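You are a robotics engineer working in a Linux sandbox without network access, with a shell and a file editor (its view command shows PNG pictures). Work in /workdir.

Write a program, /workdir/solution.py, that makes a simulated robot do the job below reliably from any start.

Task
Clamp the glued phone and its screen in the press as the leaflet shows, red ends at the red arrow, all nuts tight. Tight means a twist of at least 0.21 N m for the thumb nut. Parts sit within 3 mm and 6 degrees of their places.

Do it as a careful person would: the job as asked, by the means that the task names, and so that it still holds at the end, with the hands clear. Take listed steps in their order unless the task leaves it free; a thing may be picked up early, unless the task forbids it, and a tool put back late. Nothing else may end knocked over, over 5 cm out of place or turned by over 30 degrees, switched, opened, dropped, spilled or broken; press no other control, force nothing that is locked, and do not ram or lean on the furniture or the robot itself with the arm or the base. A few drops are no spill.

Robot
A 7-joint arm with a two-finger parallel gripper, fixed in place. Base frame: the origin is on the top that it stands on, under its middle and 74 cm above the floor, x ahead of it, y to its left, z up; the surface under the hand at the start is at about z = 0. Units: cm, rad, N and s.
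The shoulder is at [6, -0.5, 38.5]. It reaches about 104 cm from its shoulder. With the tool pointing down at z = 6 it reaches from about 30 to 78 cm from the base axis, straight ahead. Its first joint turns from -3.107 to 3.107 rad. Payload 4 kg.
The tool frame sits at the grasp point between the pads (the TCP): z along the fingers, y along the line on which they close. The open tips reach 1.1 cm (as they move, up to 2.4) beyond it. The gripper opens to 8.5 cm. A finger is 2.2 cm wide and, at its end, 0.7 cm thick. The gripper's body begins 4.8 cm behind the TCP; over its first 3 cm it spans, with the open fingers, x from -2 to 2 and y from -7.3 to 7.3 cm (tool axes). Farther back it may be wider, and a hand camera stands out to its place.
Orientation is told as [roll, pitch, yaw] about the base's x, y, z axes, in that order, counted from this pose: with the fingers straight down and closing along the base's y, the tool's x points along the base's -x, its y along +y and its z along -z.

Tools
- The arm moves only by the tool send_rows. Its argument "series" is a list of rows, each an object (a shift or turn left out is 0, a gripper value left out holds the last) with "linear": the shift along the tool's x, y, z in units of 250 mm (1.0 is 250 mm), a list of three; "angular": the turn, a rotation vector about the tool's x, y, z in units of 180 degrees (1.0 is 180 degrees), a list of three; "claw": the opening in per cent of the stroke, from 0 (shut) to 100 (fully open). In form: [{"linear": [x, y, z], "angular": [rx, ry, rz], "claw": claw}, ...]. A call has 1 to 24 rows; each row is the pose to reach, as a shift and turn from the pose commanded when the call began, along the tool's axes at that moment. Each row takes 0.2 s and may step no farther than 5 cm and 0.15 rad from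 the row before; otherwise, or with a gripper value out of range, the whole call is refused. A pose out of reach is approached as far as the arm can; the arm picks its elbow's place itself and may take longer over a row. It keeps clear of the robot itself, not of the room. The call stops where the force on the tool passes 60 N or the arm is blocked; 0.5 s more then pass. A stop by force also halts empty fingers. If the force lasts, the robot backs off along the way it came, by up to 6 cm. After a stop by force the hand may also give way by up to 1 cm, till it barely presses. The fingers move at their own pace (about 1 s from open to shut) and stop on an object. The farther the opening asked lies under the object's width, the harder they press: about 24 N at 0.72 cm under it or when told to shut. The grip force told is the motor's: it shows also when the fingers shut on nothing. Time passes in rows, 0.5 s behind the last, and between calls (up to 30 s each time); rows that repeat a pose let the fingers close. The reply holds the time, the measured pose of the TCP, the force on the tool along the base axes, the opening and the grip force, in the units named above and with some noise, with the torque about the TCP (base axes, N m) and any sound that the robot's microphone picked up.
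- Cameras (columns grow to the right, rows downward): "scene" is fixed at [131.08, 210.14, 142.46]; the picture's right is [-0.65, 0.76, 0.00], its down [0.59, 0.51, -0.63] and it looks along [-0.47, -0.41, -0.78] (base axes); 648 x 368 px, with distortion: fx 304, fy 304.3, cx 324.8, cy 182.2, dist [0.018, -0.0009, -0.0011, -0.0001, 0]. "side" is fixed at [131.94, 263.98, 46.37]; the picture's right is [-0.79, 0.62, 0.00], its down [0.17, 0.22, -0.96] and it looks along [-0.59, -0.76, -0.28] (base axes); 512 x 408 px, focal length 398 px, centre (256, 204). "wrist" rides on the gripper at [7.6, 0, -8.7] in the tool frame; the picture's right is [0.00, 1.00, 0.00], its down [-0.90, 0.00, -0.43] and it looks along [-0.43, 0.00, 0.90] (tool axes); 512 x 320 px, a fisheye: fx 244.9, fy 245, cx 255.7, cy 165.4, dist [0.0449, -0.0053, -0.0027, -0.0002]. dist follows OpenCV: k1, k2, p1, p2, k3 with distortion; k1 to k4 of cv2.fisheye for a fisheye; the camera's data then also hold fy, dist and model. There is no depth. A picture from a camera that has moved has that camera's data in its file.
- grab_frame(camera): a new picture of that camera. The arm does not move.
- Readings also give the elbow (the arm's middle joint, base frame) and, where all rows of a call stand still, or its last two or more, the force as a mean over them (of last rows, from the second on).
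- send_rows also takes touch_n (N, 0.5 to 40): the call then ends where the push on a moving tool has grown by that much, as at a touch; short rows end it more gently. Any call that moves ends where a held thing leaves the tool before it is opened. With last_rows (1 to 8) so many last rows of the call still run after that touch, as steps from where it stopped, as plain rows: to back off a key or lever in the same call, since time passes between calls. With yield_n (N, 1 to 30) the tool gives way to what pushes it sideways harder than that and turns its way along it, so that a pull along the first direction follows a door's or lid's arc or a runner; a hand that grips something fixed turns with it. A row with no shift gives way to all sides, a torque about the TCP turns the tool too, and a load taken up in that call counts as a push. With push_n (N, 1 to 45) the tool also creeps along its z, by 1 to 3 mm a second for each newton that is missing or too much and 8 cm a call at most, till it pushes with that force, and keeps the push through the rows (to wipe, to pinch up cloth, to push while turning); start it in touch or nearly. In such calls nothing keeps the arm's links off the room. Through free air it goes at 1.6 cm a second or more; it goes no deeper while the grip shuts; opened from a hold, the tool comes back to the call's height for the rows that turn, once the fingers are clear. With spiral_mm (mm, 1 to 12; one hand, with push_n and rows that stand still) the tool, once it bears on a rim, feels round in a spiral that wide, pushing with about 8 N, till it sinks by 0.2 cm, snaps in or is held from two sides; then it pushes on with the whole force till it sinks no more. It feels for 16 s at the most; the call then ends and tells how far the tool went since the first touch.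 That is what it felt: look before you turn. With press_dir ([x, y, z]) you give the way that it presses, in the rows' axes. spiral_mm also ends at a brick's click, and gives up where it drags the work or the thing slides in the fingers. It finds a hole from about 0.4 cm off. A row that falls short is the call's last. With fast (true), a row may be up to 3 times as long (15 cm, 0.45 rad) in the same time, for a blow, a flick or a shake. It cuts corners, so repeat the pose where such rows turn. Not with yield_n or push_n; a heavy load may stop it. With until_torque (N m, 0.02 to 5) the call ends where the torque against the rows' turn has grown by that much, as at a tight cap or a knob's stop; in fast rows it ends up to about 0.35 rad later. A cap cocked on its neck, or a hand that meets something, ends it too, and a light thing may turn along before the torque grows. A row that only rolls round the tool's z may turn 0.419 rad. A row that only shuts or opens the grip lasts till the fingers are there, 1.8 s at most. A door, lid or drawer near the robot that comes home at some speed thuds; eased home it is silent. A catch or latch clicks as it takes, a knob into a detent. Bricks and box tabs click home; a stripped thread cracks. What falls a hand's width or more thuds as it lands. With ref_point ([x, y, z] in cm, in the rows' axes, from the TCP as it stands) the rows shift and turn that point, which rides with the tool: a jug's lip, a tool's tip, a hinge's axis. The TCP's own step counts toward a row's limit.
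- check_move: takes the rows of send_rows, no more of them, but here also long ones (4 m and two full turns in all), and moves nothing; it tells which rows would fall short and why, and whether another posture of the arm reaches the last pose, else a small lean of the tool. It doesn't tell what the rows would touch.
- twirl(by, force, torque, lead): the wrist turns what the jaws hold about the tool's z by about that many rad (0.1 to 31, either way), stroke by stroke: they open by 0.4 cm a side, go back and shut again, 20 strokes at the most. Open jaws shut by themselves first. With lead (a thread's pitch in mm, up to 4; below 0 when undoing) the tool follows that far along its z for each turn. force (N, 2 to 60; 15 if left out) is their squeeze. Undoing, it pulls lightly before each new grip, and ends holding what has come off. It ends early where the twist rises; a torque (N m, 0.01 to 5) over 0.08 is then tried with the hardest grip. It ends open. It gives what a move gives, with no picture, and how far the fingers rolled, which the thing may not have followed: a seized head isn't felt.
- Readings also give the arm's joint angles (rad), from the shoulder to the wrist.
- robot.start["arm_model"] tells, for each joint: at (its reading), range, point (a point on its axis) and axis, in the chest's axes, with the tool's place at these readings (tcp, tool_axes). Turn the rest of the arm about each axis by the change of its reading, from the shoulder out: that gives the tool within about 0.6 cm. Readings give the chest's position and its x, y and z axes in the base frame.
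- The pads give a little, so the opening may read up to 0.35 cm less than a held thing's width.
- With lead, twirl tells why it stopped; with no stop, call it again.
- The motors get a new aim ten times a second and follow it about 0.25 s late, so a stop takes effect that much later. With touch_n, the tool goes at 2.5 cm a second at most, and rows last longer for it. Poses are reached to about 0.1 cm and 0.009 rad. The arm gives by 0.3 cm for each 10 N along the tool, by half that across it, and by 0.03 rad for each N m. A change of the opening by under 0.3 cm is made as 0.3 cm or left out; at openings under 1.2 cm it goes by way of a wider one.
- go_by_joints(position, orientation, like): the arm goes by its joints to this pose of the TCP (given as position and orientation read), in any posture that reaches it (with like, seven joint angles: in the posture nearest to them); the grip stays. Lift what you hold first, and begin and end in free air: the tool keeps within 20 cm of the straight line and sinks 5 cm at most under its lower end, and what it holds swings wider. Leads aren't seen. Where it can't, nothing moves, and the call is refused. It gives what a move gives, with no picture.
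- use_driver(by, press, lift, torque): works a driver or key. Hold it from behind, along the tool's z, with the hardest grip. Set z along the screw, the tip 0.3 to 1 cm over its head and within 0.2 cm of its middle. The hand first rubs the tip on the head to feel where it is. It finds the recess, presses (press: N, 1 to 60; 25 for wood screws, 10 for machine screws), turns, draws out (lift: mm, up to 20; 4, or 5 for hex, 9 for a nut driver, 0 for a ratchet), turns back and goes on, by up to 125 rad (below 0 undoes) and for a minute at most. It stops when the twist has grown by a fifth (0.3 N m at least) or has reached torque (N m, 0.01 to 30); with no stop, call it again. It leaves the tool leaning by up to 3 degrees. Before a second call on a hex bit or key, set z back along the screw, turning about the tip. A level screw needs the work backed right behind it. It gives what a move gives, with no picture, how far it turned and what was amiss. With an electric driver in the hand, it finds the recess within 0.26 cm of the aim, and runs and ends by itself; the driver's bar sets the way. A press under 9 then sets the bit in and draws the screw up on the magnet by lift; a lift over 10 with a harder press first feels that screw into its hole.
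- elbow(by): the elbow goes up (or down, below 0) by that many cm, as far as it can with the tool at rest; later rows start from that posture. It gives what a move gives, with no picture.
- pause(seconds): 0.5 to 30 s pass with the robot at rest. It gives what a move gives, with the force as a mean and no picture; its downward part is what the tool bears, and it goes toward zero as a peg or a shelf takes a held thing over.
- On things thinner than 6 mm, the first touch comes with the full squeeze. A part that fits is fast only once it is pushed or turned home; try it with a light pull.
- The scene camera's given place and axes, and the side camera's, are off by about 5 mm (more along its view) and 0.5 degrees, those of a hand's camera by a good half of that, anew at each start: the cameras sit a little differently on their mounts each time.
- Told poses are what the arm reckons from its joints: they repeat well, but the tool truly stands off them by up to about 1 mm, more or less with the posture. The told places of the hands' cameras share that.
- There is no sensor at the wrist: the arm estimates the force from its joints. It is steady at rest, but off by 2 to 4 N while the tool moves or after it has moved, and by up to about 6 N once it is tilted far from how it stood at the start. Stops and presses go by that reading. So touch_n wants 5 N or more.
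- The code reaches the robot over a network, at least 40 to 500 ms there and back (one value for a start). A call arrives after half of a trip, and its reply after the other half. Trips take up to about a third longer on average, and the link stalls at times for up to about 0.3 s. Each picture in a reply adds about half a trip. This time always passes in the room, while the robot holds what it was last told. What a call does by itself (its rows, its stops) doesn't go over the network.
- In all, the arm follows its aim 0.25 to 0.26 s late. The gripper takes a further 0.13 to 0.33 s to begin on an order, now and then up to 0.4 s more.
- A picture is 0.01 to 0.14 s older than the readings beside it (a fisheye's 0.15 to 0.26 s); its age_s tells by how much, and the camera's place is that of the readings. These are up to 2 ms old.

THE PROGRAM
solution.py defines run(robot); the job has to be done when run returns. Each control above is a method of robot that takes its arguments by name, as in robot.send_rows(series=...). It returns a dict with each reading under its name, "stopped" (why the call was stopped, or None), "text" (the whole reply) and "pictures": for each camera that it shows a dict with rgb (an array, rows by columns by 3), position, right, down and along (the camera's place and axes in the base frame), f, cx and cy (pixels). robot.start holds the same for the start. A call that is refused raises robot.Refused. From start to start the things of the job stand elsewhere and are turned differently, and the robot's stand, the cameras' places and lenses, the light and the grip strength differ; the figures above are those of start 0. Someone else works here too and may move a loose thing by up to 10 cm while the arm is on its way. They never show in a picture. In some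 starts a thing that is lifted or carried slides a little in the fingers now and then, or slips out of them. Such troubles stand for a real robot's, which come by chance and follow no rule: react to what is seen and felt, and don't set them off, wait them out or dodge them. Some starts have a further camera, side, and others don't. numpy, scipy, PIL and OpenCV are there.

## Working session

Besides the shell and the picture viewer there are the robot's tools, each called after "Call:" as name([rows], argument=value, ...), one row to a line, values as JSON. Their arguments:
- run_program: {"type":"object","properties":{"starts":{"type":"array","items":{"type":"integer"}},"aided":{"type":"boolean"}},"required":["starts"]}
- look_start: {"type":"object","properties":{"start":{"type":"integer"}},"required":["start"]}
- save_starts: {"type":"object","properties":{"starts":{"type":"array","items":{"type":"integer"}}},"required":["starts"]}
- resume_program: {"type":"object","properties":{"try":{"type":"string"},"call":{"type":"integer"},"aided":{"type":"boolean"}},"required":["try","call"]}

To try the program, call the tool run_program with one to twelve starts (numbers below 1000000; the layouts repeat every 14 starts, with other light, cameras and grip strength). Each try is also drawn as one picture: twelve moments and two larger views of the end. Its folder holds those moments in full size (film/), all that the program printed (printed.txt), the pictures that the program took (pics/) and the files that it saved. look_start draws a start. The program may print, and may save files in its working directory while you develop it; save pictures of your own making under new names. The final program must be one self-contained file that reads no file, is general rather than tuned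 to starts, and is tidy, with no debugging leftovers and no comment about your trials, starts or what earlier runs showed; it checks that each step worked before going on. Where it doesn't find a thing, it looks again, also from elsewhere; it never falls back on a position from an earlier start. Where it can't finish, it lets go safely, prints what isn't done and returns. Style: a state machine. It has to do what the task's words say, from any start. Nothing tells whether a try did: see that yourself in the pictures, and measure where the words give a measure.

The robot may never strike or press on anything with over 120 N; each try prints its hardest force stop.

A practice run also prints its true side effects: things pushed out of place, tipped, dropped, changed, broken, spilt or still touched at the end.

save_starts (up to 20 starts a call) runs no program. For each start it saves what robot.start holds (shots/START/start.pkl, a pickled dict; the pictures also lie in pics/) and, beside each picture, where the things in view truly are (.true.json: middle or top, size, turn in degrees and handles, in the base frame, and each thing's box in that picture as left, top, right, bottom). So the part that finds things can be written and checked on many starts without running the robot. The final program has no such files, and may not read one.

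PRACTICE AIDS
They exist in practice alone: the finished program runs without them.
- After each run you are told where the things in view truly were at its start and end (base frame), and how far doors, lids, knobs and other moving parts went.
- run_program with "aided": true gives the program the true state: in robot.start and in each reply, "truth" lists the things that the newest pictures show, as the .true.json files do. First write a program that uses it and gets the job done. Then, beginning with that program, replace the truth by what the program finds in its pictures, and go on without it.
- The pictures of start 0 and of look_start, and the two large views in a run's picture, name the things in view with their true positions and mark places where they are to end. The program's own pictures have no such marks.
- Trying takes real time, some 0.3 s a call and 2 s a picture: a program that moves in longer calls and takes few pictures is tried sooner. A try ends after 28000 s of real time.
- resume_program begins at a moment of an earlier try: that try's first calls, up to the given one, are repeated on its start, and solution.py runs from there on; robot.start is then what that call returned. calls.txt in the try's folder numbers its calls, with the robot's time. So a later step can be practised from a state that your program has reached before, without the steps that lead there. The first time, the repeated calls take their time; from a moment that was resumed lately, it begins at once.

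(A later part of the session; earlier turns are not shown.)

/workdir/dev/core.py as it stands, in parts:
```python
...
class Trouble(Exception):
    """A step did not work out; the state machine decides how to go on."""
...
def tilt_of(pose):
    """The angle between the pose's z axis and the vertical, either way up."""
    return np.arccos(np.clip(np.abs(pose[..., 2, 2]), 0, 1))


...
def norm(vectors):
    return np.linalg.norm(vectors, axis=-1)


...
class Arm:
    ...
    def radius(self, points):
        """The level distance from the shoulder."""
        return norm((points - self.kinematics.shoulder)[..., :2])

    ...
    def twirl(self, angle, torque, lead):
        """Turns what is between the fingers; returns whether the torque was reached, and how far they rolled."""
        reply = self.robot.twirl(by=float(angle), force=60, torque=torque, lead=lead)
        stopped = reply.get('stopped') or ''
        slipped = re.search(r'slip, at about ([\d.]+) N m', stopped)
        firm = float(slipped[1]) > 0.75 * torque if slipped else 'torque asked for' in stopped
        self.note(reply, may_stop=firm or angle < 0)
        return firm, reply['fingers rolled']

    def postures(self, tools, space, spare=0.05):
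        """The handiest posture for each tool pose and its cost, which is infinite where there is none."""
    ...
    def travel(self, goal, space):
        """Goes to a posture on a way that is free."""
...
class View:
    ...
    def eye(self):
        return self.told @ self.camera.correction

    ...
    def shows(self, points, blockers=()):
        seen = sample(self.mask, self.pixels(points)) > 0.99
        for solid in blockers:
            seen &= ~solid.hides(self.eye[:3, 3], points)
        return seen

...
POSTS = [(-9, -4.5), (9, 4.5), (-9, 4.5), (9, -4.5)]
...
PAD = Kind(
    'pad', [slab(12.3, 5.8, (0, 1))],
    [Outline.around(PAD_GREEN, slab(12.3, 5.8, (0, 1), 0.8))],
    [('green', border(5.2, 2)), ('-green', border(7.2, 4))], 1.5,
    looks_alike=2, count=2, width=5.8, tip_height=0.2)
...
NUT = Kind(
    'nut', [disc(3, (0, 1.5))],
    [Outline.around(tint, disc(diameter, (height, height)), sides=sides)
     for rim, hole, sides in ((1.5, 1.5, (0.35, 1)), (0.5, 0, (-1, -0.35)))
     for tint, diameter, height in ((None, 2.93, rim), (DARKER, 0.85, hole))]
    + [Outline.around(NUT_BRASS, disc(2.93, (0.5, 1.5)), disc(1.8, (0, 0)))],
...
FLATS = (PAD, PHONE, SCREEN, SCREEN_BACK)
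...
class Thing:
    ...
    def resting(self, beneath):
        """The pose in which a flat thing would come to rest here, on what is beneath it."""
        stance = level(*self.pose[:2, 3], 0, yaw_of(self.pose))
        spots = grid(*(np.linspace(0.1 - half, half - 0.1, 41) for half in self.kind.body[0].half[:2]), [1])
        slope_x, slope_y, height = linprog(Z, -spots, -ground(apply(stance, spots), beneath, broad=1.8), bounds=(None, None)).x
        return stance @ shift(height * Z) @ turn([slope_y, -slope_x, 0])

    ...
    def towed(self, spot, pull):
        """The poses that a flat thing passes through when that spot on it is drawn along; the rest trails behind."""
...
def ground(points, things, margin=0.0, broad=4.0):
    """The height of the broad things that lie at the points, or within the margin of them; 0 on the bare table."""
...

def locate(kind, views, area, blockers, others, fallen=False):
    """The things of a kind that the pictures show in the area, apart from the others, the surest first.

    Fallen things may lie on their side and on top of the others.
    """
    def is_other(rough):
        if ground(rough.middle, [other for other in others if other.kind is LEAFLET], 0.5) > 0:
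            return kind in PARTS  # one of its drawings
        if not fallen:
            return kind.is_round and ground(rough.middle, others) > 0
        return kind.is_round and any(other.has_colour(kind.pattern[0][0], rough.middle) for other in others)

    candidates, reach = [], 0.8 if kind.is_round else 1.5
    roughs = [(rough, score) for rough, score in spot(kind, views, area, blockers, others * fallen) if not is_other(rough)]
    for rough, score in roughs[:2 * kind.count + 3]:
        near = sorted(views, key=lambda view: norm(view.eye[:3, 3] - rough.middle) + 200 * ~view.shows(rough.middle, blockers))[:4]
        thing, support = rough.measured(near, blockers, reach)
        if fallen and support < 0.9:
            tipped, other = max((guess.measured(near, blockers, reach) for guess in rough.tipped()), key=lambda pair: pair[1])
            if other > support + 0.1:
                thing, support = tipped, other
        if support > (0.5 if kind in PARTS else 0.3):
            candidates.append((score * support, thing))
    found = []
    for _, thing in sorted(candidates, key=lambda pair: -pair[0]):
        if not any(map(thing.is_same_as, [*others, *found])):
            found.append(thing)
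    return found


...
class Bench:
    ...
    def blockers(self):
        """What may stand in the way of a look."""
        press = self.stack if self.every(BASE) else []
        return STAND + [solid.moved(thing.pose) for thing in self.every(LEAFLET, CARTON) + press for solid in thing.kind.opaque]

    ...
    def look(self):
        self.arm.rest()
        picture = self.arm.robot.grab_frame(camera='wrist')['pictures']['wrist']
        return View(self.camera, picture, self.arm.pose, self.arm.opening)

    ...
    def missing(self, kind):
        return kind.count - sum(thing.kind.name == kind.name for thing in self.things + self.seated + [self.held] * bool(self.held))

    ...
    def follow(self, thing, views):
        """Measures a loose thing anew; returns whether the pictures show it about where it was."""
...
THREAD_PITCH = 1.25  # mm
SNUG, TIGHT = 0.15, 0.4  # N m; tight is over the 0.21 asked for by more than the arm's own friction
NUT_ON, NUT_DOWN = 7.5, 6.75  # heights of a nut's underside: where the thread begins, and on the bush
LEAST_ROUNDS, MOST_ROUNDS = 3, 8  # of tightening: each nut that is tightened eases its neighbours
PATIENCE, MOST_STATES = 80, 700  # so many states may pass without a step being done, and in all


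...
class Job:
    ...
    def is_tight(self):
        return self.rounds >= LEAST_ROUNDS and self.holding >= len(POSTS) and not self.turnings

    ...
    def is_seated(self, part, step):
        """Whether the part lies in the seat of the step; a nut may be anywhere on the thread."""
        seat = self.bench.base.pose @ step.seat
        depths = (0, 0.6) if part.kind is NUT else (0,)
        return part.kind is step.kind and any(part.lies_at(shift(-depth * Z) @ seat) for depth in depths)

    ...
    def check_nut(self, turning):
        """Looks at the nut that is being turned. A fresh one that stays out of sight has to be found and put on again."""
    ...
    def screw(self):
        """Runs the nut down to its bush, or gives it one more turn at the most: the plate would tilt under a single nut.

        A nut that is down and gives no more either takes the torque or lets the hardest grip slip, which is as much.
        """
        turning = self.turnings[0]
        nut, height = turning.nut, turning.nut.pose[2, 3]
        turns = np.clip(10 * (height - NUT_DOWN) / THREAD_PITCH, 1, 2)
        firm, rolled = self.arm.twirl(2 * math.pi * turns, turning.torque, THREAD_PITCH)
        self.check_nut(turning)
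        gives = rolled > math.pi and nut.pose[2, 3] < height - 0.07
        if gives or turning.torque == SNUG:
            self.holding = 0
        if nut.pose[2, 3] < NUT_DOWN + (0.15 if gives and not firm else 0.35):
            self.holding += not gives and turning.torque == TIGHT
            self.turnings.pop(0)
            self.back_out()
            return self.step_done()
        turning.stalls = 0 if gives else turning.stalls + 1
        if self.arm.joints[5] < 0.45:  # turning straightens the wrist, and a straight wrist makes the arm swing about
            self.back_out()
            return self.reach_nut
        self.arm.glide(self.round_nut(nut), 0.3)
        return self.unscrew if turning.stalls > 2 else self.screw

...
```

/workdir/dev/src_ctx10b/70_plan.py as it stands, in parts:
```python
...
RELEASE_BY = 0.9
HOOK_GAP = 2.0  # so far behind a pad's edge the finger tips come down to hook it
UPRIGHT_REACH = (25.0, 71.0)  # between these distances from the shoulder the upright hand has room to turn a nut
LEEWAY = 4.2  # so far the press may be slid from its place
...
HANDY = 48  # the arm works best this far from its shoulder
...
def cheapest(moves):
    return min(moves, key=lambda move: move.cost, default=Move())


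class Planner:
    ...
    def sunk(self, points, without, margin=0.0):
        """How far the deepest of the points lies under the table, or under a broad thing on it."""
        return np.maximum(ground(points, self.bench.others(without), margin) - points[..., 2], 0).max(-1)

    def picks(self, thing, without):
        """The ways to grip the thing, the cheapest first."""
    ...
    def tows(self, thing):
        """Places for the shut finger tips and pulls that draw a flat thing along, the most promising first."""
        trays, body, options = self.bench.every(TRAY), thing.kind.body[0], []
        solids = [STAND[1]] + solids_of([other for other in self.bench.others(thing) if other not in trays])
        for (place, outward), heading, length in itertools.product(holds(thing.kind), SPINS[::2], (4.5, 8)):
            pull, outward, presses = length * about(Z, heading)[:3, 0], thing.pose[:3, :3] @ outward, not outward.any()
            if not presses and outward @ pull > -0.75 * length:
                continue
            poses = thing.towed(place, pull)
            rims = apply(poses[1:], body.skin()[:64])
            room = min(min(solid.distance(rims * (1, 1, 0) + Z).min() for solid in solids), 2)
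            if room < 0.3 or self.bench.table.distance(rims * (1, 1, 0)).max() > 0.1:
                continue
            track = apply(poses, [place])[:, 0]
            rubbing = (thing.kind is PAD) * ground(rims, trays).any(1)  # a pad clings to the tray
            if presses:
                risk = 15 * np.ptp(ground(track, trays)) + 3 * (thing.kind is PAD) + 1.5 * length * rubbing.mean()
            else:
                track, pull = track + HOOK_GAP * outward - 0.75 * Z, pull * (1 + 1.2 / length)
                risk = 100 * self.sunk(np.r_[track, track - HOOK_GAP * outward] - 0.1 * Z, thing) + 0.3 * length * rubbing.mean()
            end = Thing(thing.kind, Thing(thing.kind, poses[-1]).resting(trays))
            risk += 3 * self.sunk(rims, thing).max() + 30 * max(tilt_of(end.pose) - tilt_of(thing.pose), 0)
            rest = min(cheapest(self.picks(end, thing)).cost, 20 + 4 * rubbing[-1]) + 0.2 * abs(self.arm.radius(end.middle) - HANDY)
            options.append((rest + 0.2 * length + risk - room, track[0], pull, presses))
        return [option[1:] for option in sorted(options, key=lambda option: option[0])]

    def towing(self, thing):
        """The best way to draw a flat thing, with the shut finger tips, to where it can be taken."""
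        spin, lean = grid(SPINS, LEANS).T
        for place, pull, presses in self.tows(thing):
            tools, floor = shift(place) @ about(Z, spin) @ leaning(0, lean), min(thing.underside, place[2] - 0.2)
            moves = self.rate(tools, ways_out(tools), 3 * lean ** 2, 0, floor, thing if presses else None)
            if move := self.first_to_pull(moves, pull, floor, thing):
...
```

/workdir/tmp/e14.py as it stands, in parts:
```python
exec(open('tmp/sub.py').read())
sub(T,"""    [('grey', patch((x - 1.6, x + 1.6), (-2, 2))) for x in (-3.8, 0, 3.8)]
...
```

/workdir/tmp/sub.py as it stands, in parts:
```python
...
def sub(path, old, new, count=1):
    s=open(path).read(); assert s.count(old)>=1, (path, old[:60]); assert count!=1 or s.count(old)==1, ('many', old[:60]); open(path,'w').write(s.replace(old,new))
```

```bash
cd /workdir && cat dev/src/60_bench.py; cat tmp/q29.py tmp/q31.py tmp/p6.py
```

```text
# ---------------------------------------------------------------------------- what is known of the bench

HEADROOM = 4.3  # the arm travels higher than anything small that may stand about
CAMERA_SLACK = (0.3, 0.3, 0.6, 0.01, 0.01, 0.01)


class Bench:
    """Takes the pictures and keeps what they tell of the room, the loose things and the press."""

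    def __init__(self, arm):
        self.arm = arm
        self.camera = Camera(arm.robot.start['pictures']['wrist'], arm.pose)
        self.table, self.walls = None, []
        self.things = []
        self.seated = []  # the parts in the press, posed in the base's frame
        self.held = None  # the part in the hand, posed in the tool's frame
        self.viewpoints = []

    def every(self, *kinds):
        return [thing for thing in self.things if thing.kind in kinds]

    @property
    def base(self):
        return self.every(BASE)[0]

    @property
    def stack(self):
        return [Thing(part.kind, self.base.pose @ part.pose) for part in self.seated]

    def in_press(self, kind):
        return [part for part in self.seated if part.kind is kind]

    def others(self, thing):
        return [other for other in self.things + self.stack if other is not thing]

    def strays(self):
        """The loose parts that lie on the press, the topmost first."""
        return sorted((part for part in self.every(*PARTS) if ground(part.middle, [self.base]) > 0), key=lambda part: -part.middle[2])

    def unseat(self, part):
        """Counts a part of the press as loose again; returns it as such."""
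        self.seated.remove(part)
        self.things.append(Thing(part.kind, self.base.pose @ part.pose))
        return self.things[-1]

    def blockers(self):
        """What may stand in the way of a look."""
        press = self.stack if self.every(BASE) else []
        return STAND + [solid.moved(thing.pose) for thing in self.every(LEAFLET, CARTON) + press for solid in thing.kind.opaque]

    def obstacles(self, without=None):
        return STAND + self.walls + [CEILING] + solids_of(self.others(without))

    def airspace(self):
        floor = HEADROOM if self.every(LEAFLET) else TALLEST
        solids = [solid for solid in self.obstacles() if solid.top > floor]
        return Space(self.arm.kinematics, solids + [FLOOR.moved(shift(Z * floor))], self.arm.opening,
                     self.held.solids if self.held else ())

    def look(self):
        self.arm.rest()
        picture = self.arm.robot.grab_frame(camera='wrist')['pictures']['wrist']
        return View(self.camera, picture, self.arm.pose, self.arm.opening)

    def look_from(self, tools, costs):
        """Takes a picture from the best of these tool poses, given what each costs besides its posture."""
        space = self.airspace()
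        clear = np.isfinite(costs) & (space.hand_gap(tools) > 2)
        order = np.flatnonzero(clear)[np.argsort(costs[clear])][:80]
        if not len(order):
            raise Trouble('there is no free place to look from')
        joints, strain = self.arm.postures(tools[order], space)
        best = np.argmin(strain + costs[order])
        if not np.isfinite(strain[best]):
            raise Trouble('no place to look from is in reach')
        self.arm.travel(joints[best], space)
        return self.look()

    def look_at(self, point, distance, bearing):
        """A picture of the point from about that distance, with the camera on about that side."""
        yaw, pitch, farther = grid(np.arange(-6, 6) * math.pi / 6, (-0.9, -0.6, -0.3, 0, 0.3, 0.6), (1, 1.4, 2)).T
        aim = apply(self.camera.mount, np.multiply.outer(distance * farther, (0, -0.1, 1)))
        tools = shift(point) @ about(Z, bearing + yaw) @ DOWNWARD @ about(Y, pitch) @ shift(-aim)
        eyes = (tools @ self.camera.mount)[:, :3, 3]
        hidden = np.array([any(solid.hides(eye, point + Z) for solid in self.blockers()) for eye in eyes])
        slant = np.arccos(unit(eyes - point)[:, 2])
        return self.look_from(tools, np.abs(yaw) + 2 * np.maximum(0, slant - 0.45) + 2 * (farther - 1) + 5 * hidden)

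    def look_around(self):
        """Three pictures from high up, which tell where the table and the walls are."""
        x, y = self.arm.pose[:2, 3] - self.arm.kinematics.shoulder[:2]
        azimuth = np.clip(math.atan2(y, x), -1, 1)
        x, y = self.arm.kinematics.shoulder[:2] + 42 * np.array([math.cos(azimuth), math.sin(azimuth)])
        views = [self.look_from((level(x, y, 42, azimuth + yaw) @ DOWNWARD)[None], np.zeros(1))
                 for yaw in np.array([2, 0, -2]) * math.copysign(1, self.arm.joints[6])]
        self.camera.balance(views)
        self.measure_room(views)
        return views

    def measure_room(self, views):
        self.table = find_table(views)
        self.walls = find_walls(self.table, views)

    def look_over(self, views, count):
        """These pictures and more, up to the count, until they cover the table."""
        while len(views) < count and (view := self.next_view(views)):
            views = views + [view]
            if not self.things:
                self.measure_room(views)
        return views

    def next_view(self, views):
        """A picture from where most is to be seen that these views leave out; None if little is left."""
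        shoulder = self.arm.kinematics.shoulder * (1, 1, 0)
        cells = grid(np.arange(-100, 120, 6), np.arange(-110, 110, 6), [0])
        cells = cells[(self.table.distance(cells) < 3) & (norm(cells - shoulder) < 110) & (STAND[1].distance(cells) > 1)]
        cells[::3, 2] = 9
        blockers = self.blockers()

        def quality(eye):
            local = apply(invert(eye), cells)
            seen = sample(self.camera.mask(STROKE), self.camera.pixels(local))
            for solid in blockers:
                seen *= ~solid.hides(eye[:3, 3], cells)
            return seen * np.minimum(1, 50 ** 2 * eye[2, 3] / norm(local) ** 3)

        radius, azimuth, yaw, pitch = grid((32, 46, 60, 72), np.arange(-2.1, 2.2, 0.3), np.arange(-2, 2.1), (0, 0.45, -0.45)).T
        tools = shift(shoulder + 34 * Z) @ about(Z, azimuth) @ shift(np.outer(radius, X)) @ about(Z, yaw) @ DOWNWARD @ about(Y, pitch)
        tools = tools[self.table.distance(tools[:, :3, 3] * (1, 1, 0)) < 5]
        for earlier in self.viewpoints[-12:]:
            tools = tools[apart(tools, earlier) > 8]
        have = sum(quality(view.eye) for view in views) + np.zeros(len(cells))
        gains = np.array([np.minimum(quality(eye), np.maximum(0, 2 - have)) @ np.exp(-have) for eye in tools @ self.camera.mount])
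        if gains.max(initial=0) < 8:
            return None
        view = self.look_from(tools, -2.5 * np.log(gains + 1e-3))
        self.viewpoints.append(view.tool)
        return view

    def calibrate(self, views):
        """Finds the base and, from its holes and edges, how the camera sits on the hand."""
        results, before = [], self.camera.correction
        for rough, score in spot(BASE, views, self.table, self.blockers())[:4]:
            self.camera.correction = np.eye(4)
            pose, support = fit(BASE.outlines, rough.pose, views, rough.slack, self.blockers(), 1.5, camera_slack=CAMERA_SLACK)
            results.append((support > 0.7, score, pose, self.camera.correction))
        found, _, pose, correction = max(results, key=lambda result: result[:2], default=(False,) * 4)
        self.camera.correction = correction if found else before
        if not found:
            raise Trouble('the base is not to be seen')
        self.things = [thing for thing in self.things if thing.kind is not BASE] + [Thing(BASE, pose)]

    def take_stock(self, kinds, views, area, fallen=False):
        """Looks for those things of these kinds that are not yet known."""
        covered = [part for part in self.stack if part.kind in FLATS][:-1]
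        for kind in kinds:
            if self.missing(kind) and (fallen or kind is not SCREEN_BACK):
                others = self.things + [part for part in self.stack if all((part.pose != low.pose).any() for low in covered)]
                self.things += locate(kind, views, area, self.blockers(), others, fallen)[:self.missing(kind)]

    def missing(self, kind):
        return kind.count - sum(thing.kind.name == kind.name for thing in self.things + self.seated + [self.held] * bool(self.held))

    def review(self, views, area):
        """Brings what is known of the area up to date: what is gone is forgotten, and what is missing is looked for."""
        def is_in_view(thing):
            return area.distance(thing.middle) < 0 and any(view.shows(thing.middle + Z, self.blockers()) for view in views)

        if area.distance(self.base.middle) < -6 and not self.follow_press(views):
            self.find_press(views)
        for thing in filter(is_in_view, self.every(TRAY, RACK)):
            if not self.follow(thing, views):
                found = locate(thing.kind, views, self.table, self.blockers(), [])
                thing.pose = next((other.pose for other in found if apart(other.pose, thing.pose) < 12), thing.pose)
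        for thing in filter(is_in_view, self.every(*PARTS)):
            if not self.follow(thing, views):
                self.things.remove(thing)
        self.take_stock(PARTS, views, area, fallen=True)

    def check_seats(self, views):
        """Strikes those pegs off the press that do not show in their holes, and the top layer if it has shifted.

        The upper pad has to come off for a missing peg too, as it leaves the fingers no room.
        """
        for peg in self.in_press(PEG):
            top = apply(self.base.pose @ peg.pose, np.c_[np.r_[ring(0.12), ring(0.5)], np.repeat((3.85, 3.5), 12)])
            blue = np.hstack([sample(view.shades['blue'], view.pixels(top))[view.shows(top, self.blockers())] for view in views])
            if len(blue) and blue.mean() < 0.06:
                self.seated.remove(peg)
        in_the_way = len(self.in_press(PEG)) < PEG.count and len(self.in_press(PAD)) == PAD.count
        for layer in [part for part in self.seated if part.kind in FLATS][-1:]:
            loose = self.unseat(layer)
            if not self.follow(loose, views):
                self.things.remove(loose)
            elif loose.lies_at(self.base.pose @ layer.pose) and not in_the_way:
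                self.things.remove(loose)
                self.seated.append(layer)

    def follow(self, thing, views):
        """Measures a loose thing anew; returns whether the pictures show it about where it was."""
        blockers = self.blockers() + self.base.solids[1:]
        seen, support = thing.measured(views, blockers, 0.9)
        if support < 0.55 or any(map(seen.is_same_as, self.others(thing))):
            return False
        thing.pose = seen.pose
        if not thing.kind.is_round:
            beneath = [other for other in self.others(thing) if other.middle[2] < thing.middle[2]]
            pose, other = fit(thing.kind.outlines, thing.resting(beneath), views, (0.3, 0.3, 0.04, 0.002, 0.002, 0.03), blockers, 0.4)
            if other > support - 0.12:
                thing.pose = pose
        return True

    def past_load(self, view):
        return view.without([solid.moved(self.held.pose) for solid in self.held.kind.opaque]) if self.held else view

    def measure_press(self, pose, views, reach):
        covered = self.in_press(PLATE)  # the plate dims what is under it
        marks = self.in_press(BUSH) + self.in_press(NUT) if covered else self.in_press(PEG)
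        marks = [part.kind.outlines[0].moved(part.pose) for part in marks]
        outlines = (BASE.outlines[:1] if covered else BASE.outlines) + marks
        solids = BASE.body + [solid.moved(part.pose) for part in self.seated for solid in part.kind.opaque]
        blockers = STAND + solids_of(self.every(LEAFLET, CARTON)) + [solid.moved(pose) for solid in solids]
        return fit(outlines, pose, views, (reach, reach, 0.05, 0, 0, 0.06 * reach), blockers, reach)

    def follow_press(self, views):
        """Measures the base, with the parts in it, anew; returns whether it is about where it was."""
        pose, support = self.measure_press(self.base.pose, [self.past_load(view) for view in views], 0.5)
        if support > 0.5:
            self.base.pose = pose
        return support > 0.5

    def find_press(self, views):
        """Looks for the base after it has been moved: round about where it was, and wherever its pattern shows."""
        nearby = [self.base.pose @ level(x, y, 0, yaw) for x, y, yaw in grid((0, -3, 3), (0, -3, 3), (0, -0.3, 0.3))]
        best = 0.5
        for rough in nearby + [rough.pose for rough, _ in spot(BASE, views, self.table, STAND)[:4]]:
            pose, support = self.measure_press(rough, views, 1.5)
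            if support > best:
                self.base.pose, best = pose, support
            if best > 0.75:
                return

    def follow_held(self, view):
        """Measures how the part sits in the fingers; returns whether the picture shows it there."""
        kind = self.held.kind
        pads = view.tool @ shift(Z * (tip_reach(view.opening) - 0.5))
        slack = (0.4, 0.02, 0.4, 0.01, 0.1, 0.1 if kind is PLATE else 0.01)
        squash = np.diag([1, view.opening / kind.width if kind is PAD else 1, 1, 1])
        outlines = [outline.moved(squash) for outline in kind.outlines]
        pose, support = fit(outlines, view.tool @ self.held.pose, [view], slack, reach=0.7, frame=pads)
        if support > 0.45:
            self.held.pose = invert(view.tool) @ pose
        return support > 0.45


import sys; sys.path.insert(0,'tmp')
from p6 import *
import core,inspect,textwrap
src=textwrap.dedent(inspect.getsource(Planner.tows)).replace("options.append((rest + 0.2 * length + risk - room, track[0], pull, presses))","options.append((rest + 0.2 * length + risk - room, track[0], pull, presses, rest, risk, self.arm.radius(end.middle)))").replace("[option[1:] for","[option for")
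exec(src.replace('def tows','def tows2'),core.__dict__)
cam,V,b,arm,pl=setup('029_start95',82,11); t=max(b.every(PAD),key=lambda t:t.middle[0]); tray=b.every(TRAY)[0]
print('r',arm.radius(t.middle))
spin, lean = grid(SPINS, LEANS).T
for tot,place,pull,pr,rest,risk,r in core.tows2(pl,t)[:30]:
    tools, floor = shift(place) @ about(Z, spin) @ leaning(0, lean), min(t.underside, place[2] - 0.2)
    moves = pl.rate(tools, ways_out(tools), 3 * lean ** 2, 0, floor, t if pr else None)
    print(f'{tot:.1f} rest {rest:.1f} risk {risk:.1f} r_end {r:.1f}',f(place,1),f'r {arm.radius(place):.1f}',f(pull,1),pr,len(moves),bool(pl.first_to_pull(moves,pull,floor,t)))
import sys; sys.path.insert(0,'tmp')
from p6 import *
cam,V,b,arm,pl=setup('029_start95',82,11); t=max(b.every(PAD),key=lambda t:t.middle[0]); tray=b.every(TRAY)[0]
spin, lean = grid(SPINS, LEANS).T
for rep in range(2):
  for place,outward in holds(PAD):
    if not outward.any(): continue
    o=t.pose[:3,:3]@outward
    if o[0]+o[1]<0.5: continue
    for gap in (1.6,2,2.5,3):
        p=apply(t.pose,[place])[0]+gap*o-.75*Z
        tools, floor = shift(p) @ about(Z, spin) @ leaning(0, lean), min(t.underside, p[2] - 0.2)
        space=Space(arm.kinematics,[s for s in b.obstacles() if s.top>floor+.3],0)
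        ok=(hand_height(tools,0)>floor+1.2); j,c=arm.postures(tools,space,.02); g=space.hand_gap(tools,2.)
        fine=ok&np.isfinite(c)
        print(f(p,1),f'r {arm.radius(p):.1f} gap {gap} reach {np.isfinite(c).sum()} +height {fine.sum()} best gap {g[fine].max(initial=-9):.2f} leans',sorted(set(np.degrees(abs(lean[fine])).round())),'moves',len(pl.rate(tools, ways_out(tools), 3 * lean ** 2, 0, floor)))
  b.follow(t,V[82:83]); print()
from data import *
from mock import Mock
import time
def setup(run,i,n):
    cam,V=load_run(run); v=V[i]; b=bench_at(cam,v); arm=Arm(Mock(n)); b.arm=arm
    b.table,b.walls,_=pickle.load(open(f'/workdir/tmp/bench{n}.pkl','rb'))
    return cam,V,b,arm,Planner(arm,b)
def say(m,t):
    if not m: return 'none'
    L=invert(t.pose)@m.tool
    return f'cost {m.cost:.1f} local {f(L[:3,3]+tip_reach(t.kind.width)*L[:3,2])} lean {np.degrees(tilt_of(m.tool)):.0f} op {m.opening} pull {None if m.pull is None else f(m.pull)} {m.presses}'
if __name__=='__main__':
  for run,i,n in (('022_start50',77,8),('022_start50',82,8),('022_start47',83,5),('022_start49',69,7)):
    cam,V,b,arm,pl=setup(run,i,n); t=b.every(SCREEN)[0]; tray=b.every(TRAY)[0]; b.follow(t,V[i-1:i+1]); t0=time.time()
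    L=invert(tray.pose)@t.pose; print(run,i,vs_truth(V[i],SCREEN,t.pose),'corners in tray',f(apply(L,[(x,y,0) for x in (-6.2,6.2) for y in (-2.93,2.93)]),1))
    m=pl.picking(t,shift(3.1*Z)); print('   pick',say(m,t),f'{time.time()-t0:.0f}s')
    if m.cost>TOWING_COST: print('   tow',say(pl.towing(t),t),f'{time.time()-t0:.0f}s')
```

```bash
cd /workdir && ./py tmp/q29.py 2>&1 | head -32; ./py tmp/q31.py; tmp/ctx 029_start95 "^DRAG" 6 25 1 | cut -c1-200
```

```text
r 93.46066797884211
11.7 rest 9.3 risk 2.8 r_end 86.7 [98.3, 31.6, 0.8] r 97.6 [-8.0, -4.6, 0.0] False 0 False
12.6 rest 11.9 risk 1.7 r_end 92.5 [94.8, 34.3, 1.3] r 95.2 [-2.9, -4.9, 0.0] False 0 False
13.0 rest 12.4 risk 1.8 r_end 91.7 [94.8, 34.3, 1.3] r 95.2 [-4.9, -2.8, 0.0] False 0 False
13.3 rest 12.1 risk 1.6 r_end 93.5 [94.8, 34.3, 1.3] r 95.2 [-0.0, -9.2, 0.0] False 0 False
13.7 rest 11.9 risk 2.2 r_end 91.6 [94.8, 34.3, 1.3] r 95.2 [-4.6, -8.0, 0.0] False 0 False
14.2 rest 10.6 risk 4.0 r_end 89.7 [94.8, 34.3, 1.3] r 95.2 [-8.0, -4.6, 0.0] False 0 False
14.5 rest 13.9 risk 1.7 r_end 89.5 [98.3, 31.6, 0.8] r 97.6 [-4.9, -2.8, 0.0] False 0 False
15.6 rest 15.0 risk 1.7 r_end 95.1 [95.7, 21.2, 0.4] r 92.2 [4.9, 2.8, 0.0] False 26 False
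15.7 rest 14.4 risk 2.4 r_end 94.4 [95.7, 21.2, 0.4] r 92.2 [2.9, 4.9, 0.0] False 26 False
16.3 rest 13.9 risk 2.8 r_end 97.1 [95.7, 21.2, 0.4] r 92.2 [8.0, 4.6, 0.0] False 26 False
17.7 rest 13.9 risk 4.2 r_end 93.6 [95.7, 21.2, 0.4] r 92.2 [0.0, 9.2, 0.0] False 26 True
18.9 rest 13.2 risk 6.1 r_end 95.3 [95.7, 21.2, 0.4] r 92.2 [4.6, 8.0, 0.0] False 26 False
23.7 rest 14.5 risk 10.3 r_end 95.2 [98.7, 25.1, 1.1] r 96.1 [2.3, 3.9, 0.0] True 4 False
24.3 rest 13.0 risk 12.4 r_end 93.4 [98.7, 25.1, 1.1] r 96.1 [0.0, 4.5, 0.0] True 4 True
28.7 rest 10.9 risk 18.9 r_end 91.6 [91.8, 30.4, 2.1] r 91.1 [-2.3, -3.9, 0.0] True 64 True
29.5 rest 29.1 risk 1.6 r_end 93.3 [94.8, 34.3, 1.3] r 95.2 [-0.0, -5.7, 0.0] False 0 False
29.9 rest 12.1 risk 18.9 r_end 93.5 [91.8, 30.4, 2.1] r 91.1 [-0.0, -4.5, 0.0] True 64 True
29.9 rest 29.6 risk 1.4 r_end 96.1 [88.9, 32.7, 1.8] r 89.1 [4.9, -2.9, 0.0] False 97 False
30.0 rest 29.5 risk 1.6 r_end 95.6 [88.9, 32.7, 1.8] r 89.1 [2.9, -4.9, 0.0] False 97 True
30.4 rest 28.6 risk 2.2 r_end 90.8 [98.3, 31.6, 0.8] r 97.6 [-0.0, -9.2, 0.0] False 0 False
30.5 rest 12.1 risk 19.5 r_end 90.4 [91.8, 30.4, 2.1] r 91.1 [-3.9, -2.2, 0.0] True 64 True
30.9 rest 30.0 risk 1.3 r_end 98.1 [88.9, 32.7, 1.8] r 89.1 [8.0, -4.6, 0.0] False 97 False
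30.9 rest 11.7 risk 19.6 r_end 93.0 [91.8, 30.4, 2.1] r 91.1 [-0.0, -8.0, 0.0] True 64 True
31.0 rest 15.2 risk 16.2 r_end 97.4 [98.7, 25.1, 1.1] r 96.1 [4.0, 6.9, 0.0] True 4 False
31.1 rest 29.3 risk 2.2 r_end 94.3 [101.7, 29.0, 0.3] r 100.0 [-0.0, -9.2, 0.0] False 0 False
31.1 rest 29.9 risk 1.6 r_end 97.3 [88.9, 32.7, 1.8] r 89.1 [4.6, -8.0, 0.0] False 97 True
31.1 rest 11.3 risk 20.2 r_end 94.0 [98.7, 25.1, 1.1] r 96.1 [0.0, 8.0, 0.0] True 4 True
31.3 rest 29.8 risk 1.9 r_end 96.9 [88.9, 32.7, 1.8] r 89.1 [9.2, 0.0, 0.0] False 97 False
32.3 rest 14.6 risk 18.1 r_end 96.9 [91.8, 30.4, 2.1] r 91.1 [4.0, -6.9, 0.0] True 64 False
32.8 rest 12.3 risk 21.6 r_end 90.1 [91.8, 30.4, 2.1] r 91.1 [-4.5, 0.0, 0.0] True 64 True
[101.5, 28.6, 0.3] r 99.7 gap 1.6 reach 0 +height 0 best gap -9.00 leans [] moves 0
[101.7, 29.0, 0.3] r 100.0 gap 2 reach 0 +height 0 best gap -9.00 leans [] moves 0
[102.0, 29.4, 0.3] r 100.4 gap 2.5 reach 0 +height 0 best gap -9.00 leans [] moves 0
[102.4, 29.8, 0.3] r 100.8 gap 3 reach 0 +height 0 best gap -9.00 leans [] moves 0
[98.0, 31.3, 0.8] r 97.2 gap 1.6 reach 4 +height 2 best gap 0.13 leans [np.float64(60.0)] moves 0
[98.3, 31.6, 0.8] r 97.6 gap 2 reach 4 +height 2 best gap 0.14 leans [np.float64(60.0)] moves 0
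[98.6, 32.0, 0.8] r 98.0 gap 2.5 reach 4 +height 2 best gap 0.18 leans [np.float64(60.0)] moves 0
[98.9, 32.4, 0.8] r 98.4 gap 3 reach 4 +height 2 best gap 0.30 leans [np.float64(60.0)] moves 4
[94.6, 34.0, 1.3] r 94.9 gap 1.6 reach 12 +height 6 best gap 0.16 leans [np.float64(48.0), np.float64(60.0)] moves 0
[94.8, 34.3, 1.3] r 95.2 gap 2 reach 12 +height 6 best gap 0.15 leans [np.float64(48.0), np.float64(60.0)] moves 0
[95.1, 34.7, 1.3] r 95.6 gap 2.5 reach 12 +height 6 best gap 0.15 leans [np.float64(48.0), np.float64(60.0)] moves 0
[95.4, 35.1, 1.3] r 96.1 gap 3 reach 6 +height 3 best gap 0.15 leans [np.float64(60.0)] moves 0

[101.4, 28.5, 0.6] r 99.6 gap 1.6 reach 0 +height 0 best gap -9.00 leans [] moves 0
[101.7, 28.8, 0.7] r 99.9 gap 2 reach 0 +height 0 best gap -9.00 leans [] moves 0
[102.0, 29.2, 0.7] r 100.3 gap 2.5 reach 0 +height 0 best gap -9.00 leans [] moves 0
[102.3, 29.6, 0.7] r 100.7 gap 3 reach 0 +height 0 best gap -9.00 leans [] moves 0
[98.0, 31.2, 1.1] r 97.1 gap 1.6 reach 4 +height 2 best gap 0.20 leans [np.float64(60.0)] moves 0
[98.2, 31.5, 1.1] r 97.4 gap 2 reach 4 +height 2 best gap 0.28 leans [np.float64(60.0)] moves 4
[98.5, 31.9, 1.1] r 97.9 gap 2.5 reach 4 +height 2 best gap 0.32 leans [np.float64(60.0)] moves 4
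[98.8, 32.3, 1.1] r 98.3 gap 3 reach 4 +height 2 best gap 0.46 leans [np.float64(60.0)] moves 5
[94.5, 33.9, 1.6] r 94.8 gap 1.6 reach 12 +height 6 best gap 0.37 leans [np.float64(48.0), np.float64(60.0)] moves 8
[94.8, 34.2, 1.6] r 95.1 gap 2 reach 12 +height 6 best gap 0.38 leans [np.float64(48.0), np.float64(60.0)] moves 21
[95.1, 34.6, 1.6] r 95.5 gap 2.5 reach 12 +height 6 best gap 0.40 leans [np.float64(48.0), np.float64(60.0)] moves 21
[95.4, 35.0, 1.6] r 96.0 gap 3 reach 12 +height 6 best gap 0.42 leans [np.float64(48.0), np.float64(60.0)] moves 23

  move cost 2.5 at [49,15.3,5.2] lean 38 q [0.9,1.3,1.3,2.4,-2.1,1.6,2.3] 
EXAMINE #325 pad
  things []
  missing {} walls 2 seated 9 
CHOOSE #337 pad
  move cost 2.9 at [94.8,20.7,2.8] lean 48 q [0.2,1.3,0.3,1,-1.4,0.5,1.5] pull [0,9.2,0]
DRAG #337 pad
  #338  {'claw': 0} [49.46,16.71,15.96] F [0,0,-1] g 36.6 op 0.0 
  fit pad v82x1 s=1.00 d=[-0.04,-0.1,0.05] r=[-0.1,-0.2,0.2] z=0.66 err [0,0,-0.05] yaw 0.5 tilt 6.5/6
  fit pad v82x1 s=1.00 d=[-0.01,-0.02,0] r=[0,0,-0.3] z=0.71 err [-0.03,-0.03,0.01] yaw 0.2 tilt 6.2/6
  fit pad v82x1 s=1.00 d=[0.01,0.01,-0.05] r=[-1.2,1.6,0.4] z=0.67 err [-0.01,-0.01,-0.04] yaw 0.4 tilt 6.4/6
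  fit pad v82x1 s=1.00 d=[-0.01,-0.01,0] r=[0,0,-0.3] z=0.71 err [-0.03,-0.03,0.01] yaw 0.2 tilt 6.2/6
  #344  {t10} [94.29,20.4,3.74] F [0,1,-1] g 36.4 op 0.0 
  #345  {t10} [94.64,20.55,2.71] F [0,1,-2] g 36.7 op 0.0 
  #346  {'claw': 0} [94.66,20.53,2.74] F [0,1,-2] g 35.7 op 0.0 
  #347  {t10} [94.65,29.71,2.83] F [-1,0,0] g 36.0 op 0.0 
  #348  {'claw': 0} [94.68,29.67,2.87] F [-1,0,0] g 36.5 op 0.0 
  #349   [94.68,29.74,3.73] F [0,2,0] g 36.4 op 0.0 
  #350   [90.86,27.59,12.84] F [0,3,-1] g 36.2 op 0.0 
CHOOSE #350 pad
  move cost 2.9 at [94.8,20.7,2.8] lean 48 q [0.2,1.3,0.3,1,-1.4,0.5,1.5] pull [0,9.2,0]
EXAMINE #350 pad
  things [('pad',[97.9,34.3,1.3],18,'err [-0.05,-0.02,0.01] yaw 0.0 tilt 17.9/18')]
  missing {} walls 2 seated 9 
CHOOSE #361 pad
  move cost 5.0 at [91.8,40.6,3.2] lean 60 q [0.3,1.4,-0.7,1,2.4,0.6,-1.9] pull [4.6,-8,0]
DRAG #361 pad
  #362  {'claw': 0} [88.28,32.65,13.84] F [1,1,0] g 35.8 op 0.0 
  fit pad v86x1 s=1.00 d=[0.01,-0.05,-0.04] r=[0.3,0.1,0.1] z=0.79 err [-0.04,-0.08,-0.04] yaw 0.1 tilt 17.8/18
  fit pad v86x1 s=0.98 d=[0.03,-0.03,0] r=[0,0,0.1] z=0.80 err [-0.03,-0.12,-0.02] yaw 0.1 tilt 15.4/18
  fit pad v86x1 s=1.00 d=[-0.03,0.04,-0.02] r=[-1.6,1.9,0] z=0.78 err [-0.05,-0.07,-0.04] yaw 0.1 tilt 17.8/18
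  fit pad v86x1 s=0.98 d=[0.03,-0.04,0] r=[0,0,0.1] z=0.80 err [-0.03,-0.12,-0.02] yaw 0.1 tilt 15.4/18
```

```bash
cd /workdir && cp -r dev/src dev/src_ctx11a && cat > tmp/ed1.py <<'EOF'
exec(open('tmp/sub.py').read())
# look_from: go on to dearer places when the cheapest are out of reach
sub(B, """        order = np.flatnonzero(clear)[np.argsort(costs[clear])][:80]
        if not len(order):
            raise Trouble('there is no free place to look from')
        joints, strain = self.arm.postures(tools[order], space)
        best = np.argmin(strain + costs[order])
        if not np.isfinite(strain[best]):
            raise Trouble('no place to look from is in reach')
        self.arm.travel(joints[best], space)
        return self.look()
""", """        order = np.flatnonzero(clear)[np.argsort(costs[clear])]
        for first in range(0, len(order), 80):
            batch = order[first:first + 80]
            joints, strain = self.arm.postures(tools[batch], space)
            if np.isfinite(strain.min()):
                self.arm.travel(joints[np.argmin(strain + costs[batch])], space)
                return self.look()
        raise Trouble('there is no free place in reach to look from')
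""")
# flats are settled on what they lie on as soon as they are found
sub(T, """        near = sorted(views, key=lambda view: norm(view.eye[:3, 3] - rough.middle) + 200 * ~view.shows(rough.middle, blockers))[:4]
""", """        near = nearest(views, rough.middle, blockers)
""")
sub(T, """def locate(kind,""", """def nearest(views, point, blockers):
    \"\"\"The few pictures that show the point from closest by.\"\"\"
    return sorted(views, key=lambda view: norm(view.eye[:3, 3] - point) + 200 * ~view.shows(point, blockers))[:4]


def locate(kind,""")
sub(B, """                self.things += locate(kind, views, area, self.blockers(), others, fallen)[:self.missing(kind)]
""", """                for thing in locate(kind, views, area, self.blockers(), others, fallen)[:self.missing(kind)]:
                    self.things.append(thing)
                    if kind in FLATS:
                        self.follow(thing, nearest(views, thing.middle, self.blockers()))
""")
# towing
sub(P, """HOOK_GAP = 2.0  # so far behind a pad's edge the finger tips come down to hook it
""", """HOOK_GAPS = (2.0, 3.0)  # so far behind a pad's edge the finger tips come down to hook it: as a rule, and if they lean much
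FAR = 85  # from the shoulder; what lies farther out is drawn nowhere but nearer
""")
sub(P, """            poses = thing.towed(place, pull)
""", """            poses = thing.towed(place, pull)
            if self.arm.radius(poses[-1, :3, 3]) > max(FAR, self.arm.radius(thing.middle) - 0.5):
                continue
""")
sub(P, """                risk = 15 * np.ptp(ground(track, trays)) + 3 * (thing.kind is PAD) + 1.5 * length * rubbing.mean()
            else:
                track, pull = track + HOOK_GAP * outward - 0.75 * Z, pull * (1 + 1.2 / length)
                risk = 100 * self.sunk(np.r_[track, track - HOOK_GAP * outward] - 0.1 * Z, thing) + 0.3 * length * rubbing.mean()
            end = Thing(thing.kind, Thing(thing.kind, poses[-1]).resting(trays))
            risk += 3 * self.sunk(rims, thing).max() + 30 * max(tilt_of(end.pose) - tilt_of(thing.pose), 0)
            rest = min(cheapest(self.picks(end, thing)).cost, 20 + 4 * rubbing[-1]) + 0.2 * abs(self.arm.radius(end.middle) - HANDY)
            options.append((rest + 0.2 * length + risk - room, track[0], pull, presses))
""", """            end = Thing(thing.kind, Thing(thing.kind, poses[-1]).resting(trays))
            cost = min(cheapest(self.picks(end, thing)).cost, 20 + 4 * rubbing[-1]) + 0.2 * abs(self.arm.radius(end.middle) - HANDY)
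            cost += 3 * self.sunk(rims, thing).max() + 30 * max(tilt_of(end.pose) - tilt_of(thing.pose), 0) + 0.2 * length - room
            if presses:
                risk = 15 * np.ptp(ground(track, trays)) + 3 * (thing.kind is PAD) + 1.5 * length * rubbing.mean()
                options.append((cost + risk, track[0], pull, presses))
                continue
            for gap in HOOK_GAPS:
                risk = 100 * self.sunk(np.r_[track, track + gap * outward] - 0.85 * Z, thing) + 0.3 * length * rubbing.mean()
                start = track[0] + gap * outward - 0.75 * Z
                options.append((cost + risk + gap - HOOK_GAPS[0], start, pull * (1 + (gap - 0.8) / length), presses))
""")
sub(P, """            rubbing = (thing.kind is PAD) * ground(rims, trays).any(1)  # a pad clings to the tray
            if presses:
""", """            rubbing = (thing.kind is PAD) * ground(rims, trays).any(1)  # a pad clings to the tray
""")
# nuts
sub(J, """NUT_ON, NUT_DOWN = 7.5, 6.75  # heights of a nut's underside: where the thread begins, and on the bush
LEAST_ROUNDS, MOST_ROUNDS = 3, 8  # of tightening: each nut that is tightened eases its neighbours
""", """NUT_ON, NUT_DOWN = 7.5, 6.75  # heights of a nut's underside: where the thread begins, and on the bush
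SHORT_BY = {SNUG: 0.3, TIGHT: 0.1}  # so far over its bush a nut's run ends: the plate would tilt under a single nut
LEAST_ROUNDS, MOST_ROUNDS = 5, 12  # of tightening: each nut that is tightened eases its neighbours
""")
sub(J, """self.holding >= len(POSTS) and not self.turnings""", """self.holding >= 2 * len(POSTS) and not self.turnings""")
sub(J, """        \"\"\"Runs the nut down to its bush, or gives it one more turn at the most: the plate would tilt under a single nut.

        A nut that is down and gives no more either takes the torque or lets the hardest grip slip, which is as much.
        \"\"\"
        turning = self.turnings[0]
        nut, height = turning.nut, turning.nut.pose[2, 3]
        turns = np.clip(10 * (height - NUT_DOWN) / THREAD_PITCH, 1, 2)
        firm, rolled = self.arm.twirl(2 * math.pi * turns, turning.torque, THREAD_PITCH)
        self.check_nut(turning)
        gives = rolled > math.pi and nut.pose[2, 3] < height - 0.07
        if gives or turning.torque == SNUG:
            self.holding = 0
        if nut.pose[2, 3] < NUT_DOWN + (0.15 if gives and not firm else 0.35):
            self.holding += not gives and turning.torque == TIGHT
            self.turnings.pop(0)
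""", """        \"\"\"Runs a fresh nut down to a little over its bush; in a round of tightening, gives a nut a turn or two at the most.

        A nut that is down and gives no more either takes the torque or lets the hardest grip slip, which is as much.
        \"\"\"
        turning = self.turnings[0]
        nut, height, is_fresh = turning.nut, turning.nut.pose[2, 3], turning.torque == SNUG
        turns = np.clip(10 * (height - NUT_DOWN - SHORT_BY[turning.torque]) / THREAD_PITCH, 1, 2)
        rolled = self.arm.twirl(2 * math.pi * turns, turning.torque, THREAD_PITCH)
        self.check_nut(turning)
        gives = rolled > math.pi and nut.pose[2, 3] < height - 0.07
        if gives or is_fresh:
            self.holding = 0
        if nut.pose[2, 3] < NUT_DOWN + (0.45 if is_fresh else 0.35):
            self.holding += not (gives or is_fresh)
            self.turnings.pop(0)
""")
sub(A, """returns whether the torque was reached, and how far they rolled.""", """returns how far they rolled. It is in order if the torque ends that.""")
sub(A, """        return firm, reply['fingers rolled']""", """        return reply['fingers rolled']""")
sub(J, """        depths = (0, 0.6) if part.kind is NUT else (0,)""", """        depths = (0, 0.35, 0.7) if part.kind is NUT else (0,)""")
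EOF
python3 tmp/ed1.py && python3 dev/build.py dev/trace.py && sed -n '/def tows/,/def nudging/p' dev/src/70_plan.py
```

```text
    def tows(self, thing):
        """Places for the shut finger tips and pulls that draw a flat thing along, the most promising first."""
        trays, body, options = self.bench.every(TRAY), thing.kind.body[0], []
        solids = [STAND[1]] + solids_of([other for other in self.bench.others(thing) if other not in trays])
        for (place, outward), heading, length in itertools.product(holds(thing.kind), SPINS[::2], (4.5, 8)):
            pull, outward, presses = length * about(Z, heading)[:3, 0], thing.pose[:3, :3] @ outward, not outward.any()
            if not presses and outward @ pull > -0.75 * length:
                continue
            poses = thing.towed(place, pull)
            if self.arm.radius(poses[-1, :3, 3]) > max(FAR, self.arm.radius(thing.middle) - 0.5):
                continue
            rims = apply(poses[1:], body.skin()[:64])
            room = min(min(solid.distance(rims * (1, 1, 0) + Z).min() for solid in solids), 2)
            if room < 0.3 or self.bench.table.distance(rims * (1, 1, 0)).max() > 0.1:
                continue
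            track = apply(poses, [place])[:, 0]
            rubbing = (thing.kind is PAD) * ground(rims, trays).any(1)  # a pad clings to the tray
            end = Thing(thing.kind, Thing(thing.kind, poses[-1]).resting(trays))
            cost = min(cheapest(self.picks(end, thing)).cost, 20 + 4 * rubbing[-1]) + 0.2 * abs(self.arm.radius(end.middle) - HANDY)
            cost += 3 * self.sunk(rims, thing).max() + 30 * max(tilt_of(end.pose) - tilt_of(thing.pose), 0) + 0.2 * length - room
            if presses:
                risk = 15 * np.ptp(ground(track, trays)) + 3 * (thing.kind is PAD) + 1.5 * length * rubbing.mean()
                options.append((cost + risk, track[0], pull, presses))
                continue
            for gap in HOOK_GAPS:
                risk = 100 * self.sunk(np.r_[track, track + gap * outward] - 0.85 * Z, thing) + 0.3 * length * rubbing.mean()
                start = track[0] + gap * outward - 0.75 * Z
                options.append((cost + risk + gap - HOOK_GAPS[0], start, pull * (1 + (gap - 0.8) / length), presses))
        return [option[1:] for option in sorted(options, key=lambda option: option[0])]

    def towing(self, thing):
        """The best way to draw a flat thing, with the shut finger tips, to where it can be taken."""
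        spin, lean = grid(SPINS, LEANS).T
        for place, pull, presses in self.tows(thing):
            tools, floor = shift(place) @ about(Z, spin) @ leaning(0, lean), min(thing.underside, place[2] - 0.2)
            moves = self.rate(tools, ways_out(tools), 3 * lean ** 2, 0, floor, thing if presses else None)
            if move := self.first_to_pull(moves, pull, floor, thing):
                move.presses = presses
                return move
        return Move()

    def nudging(self, thing):
```

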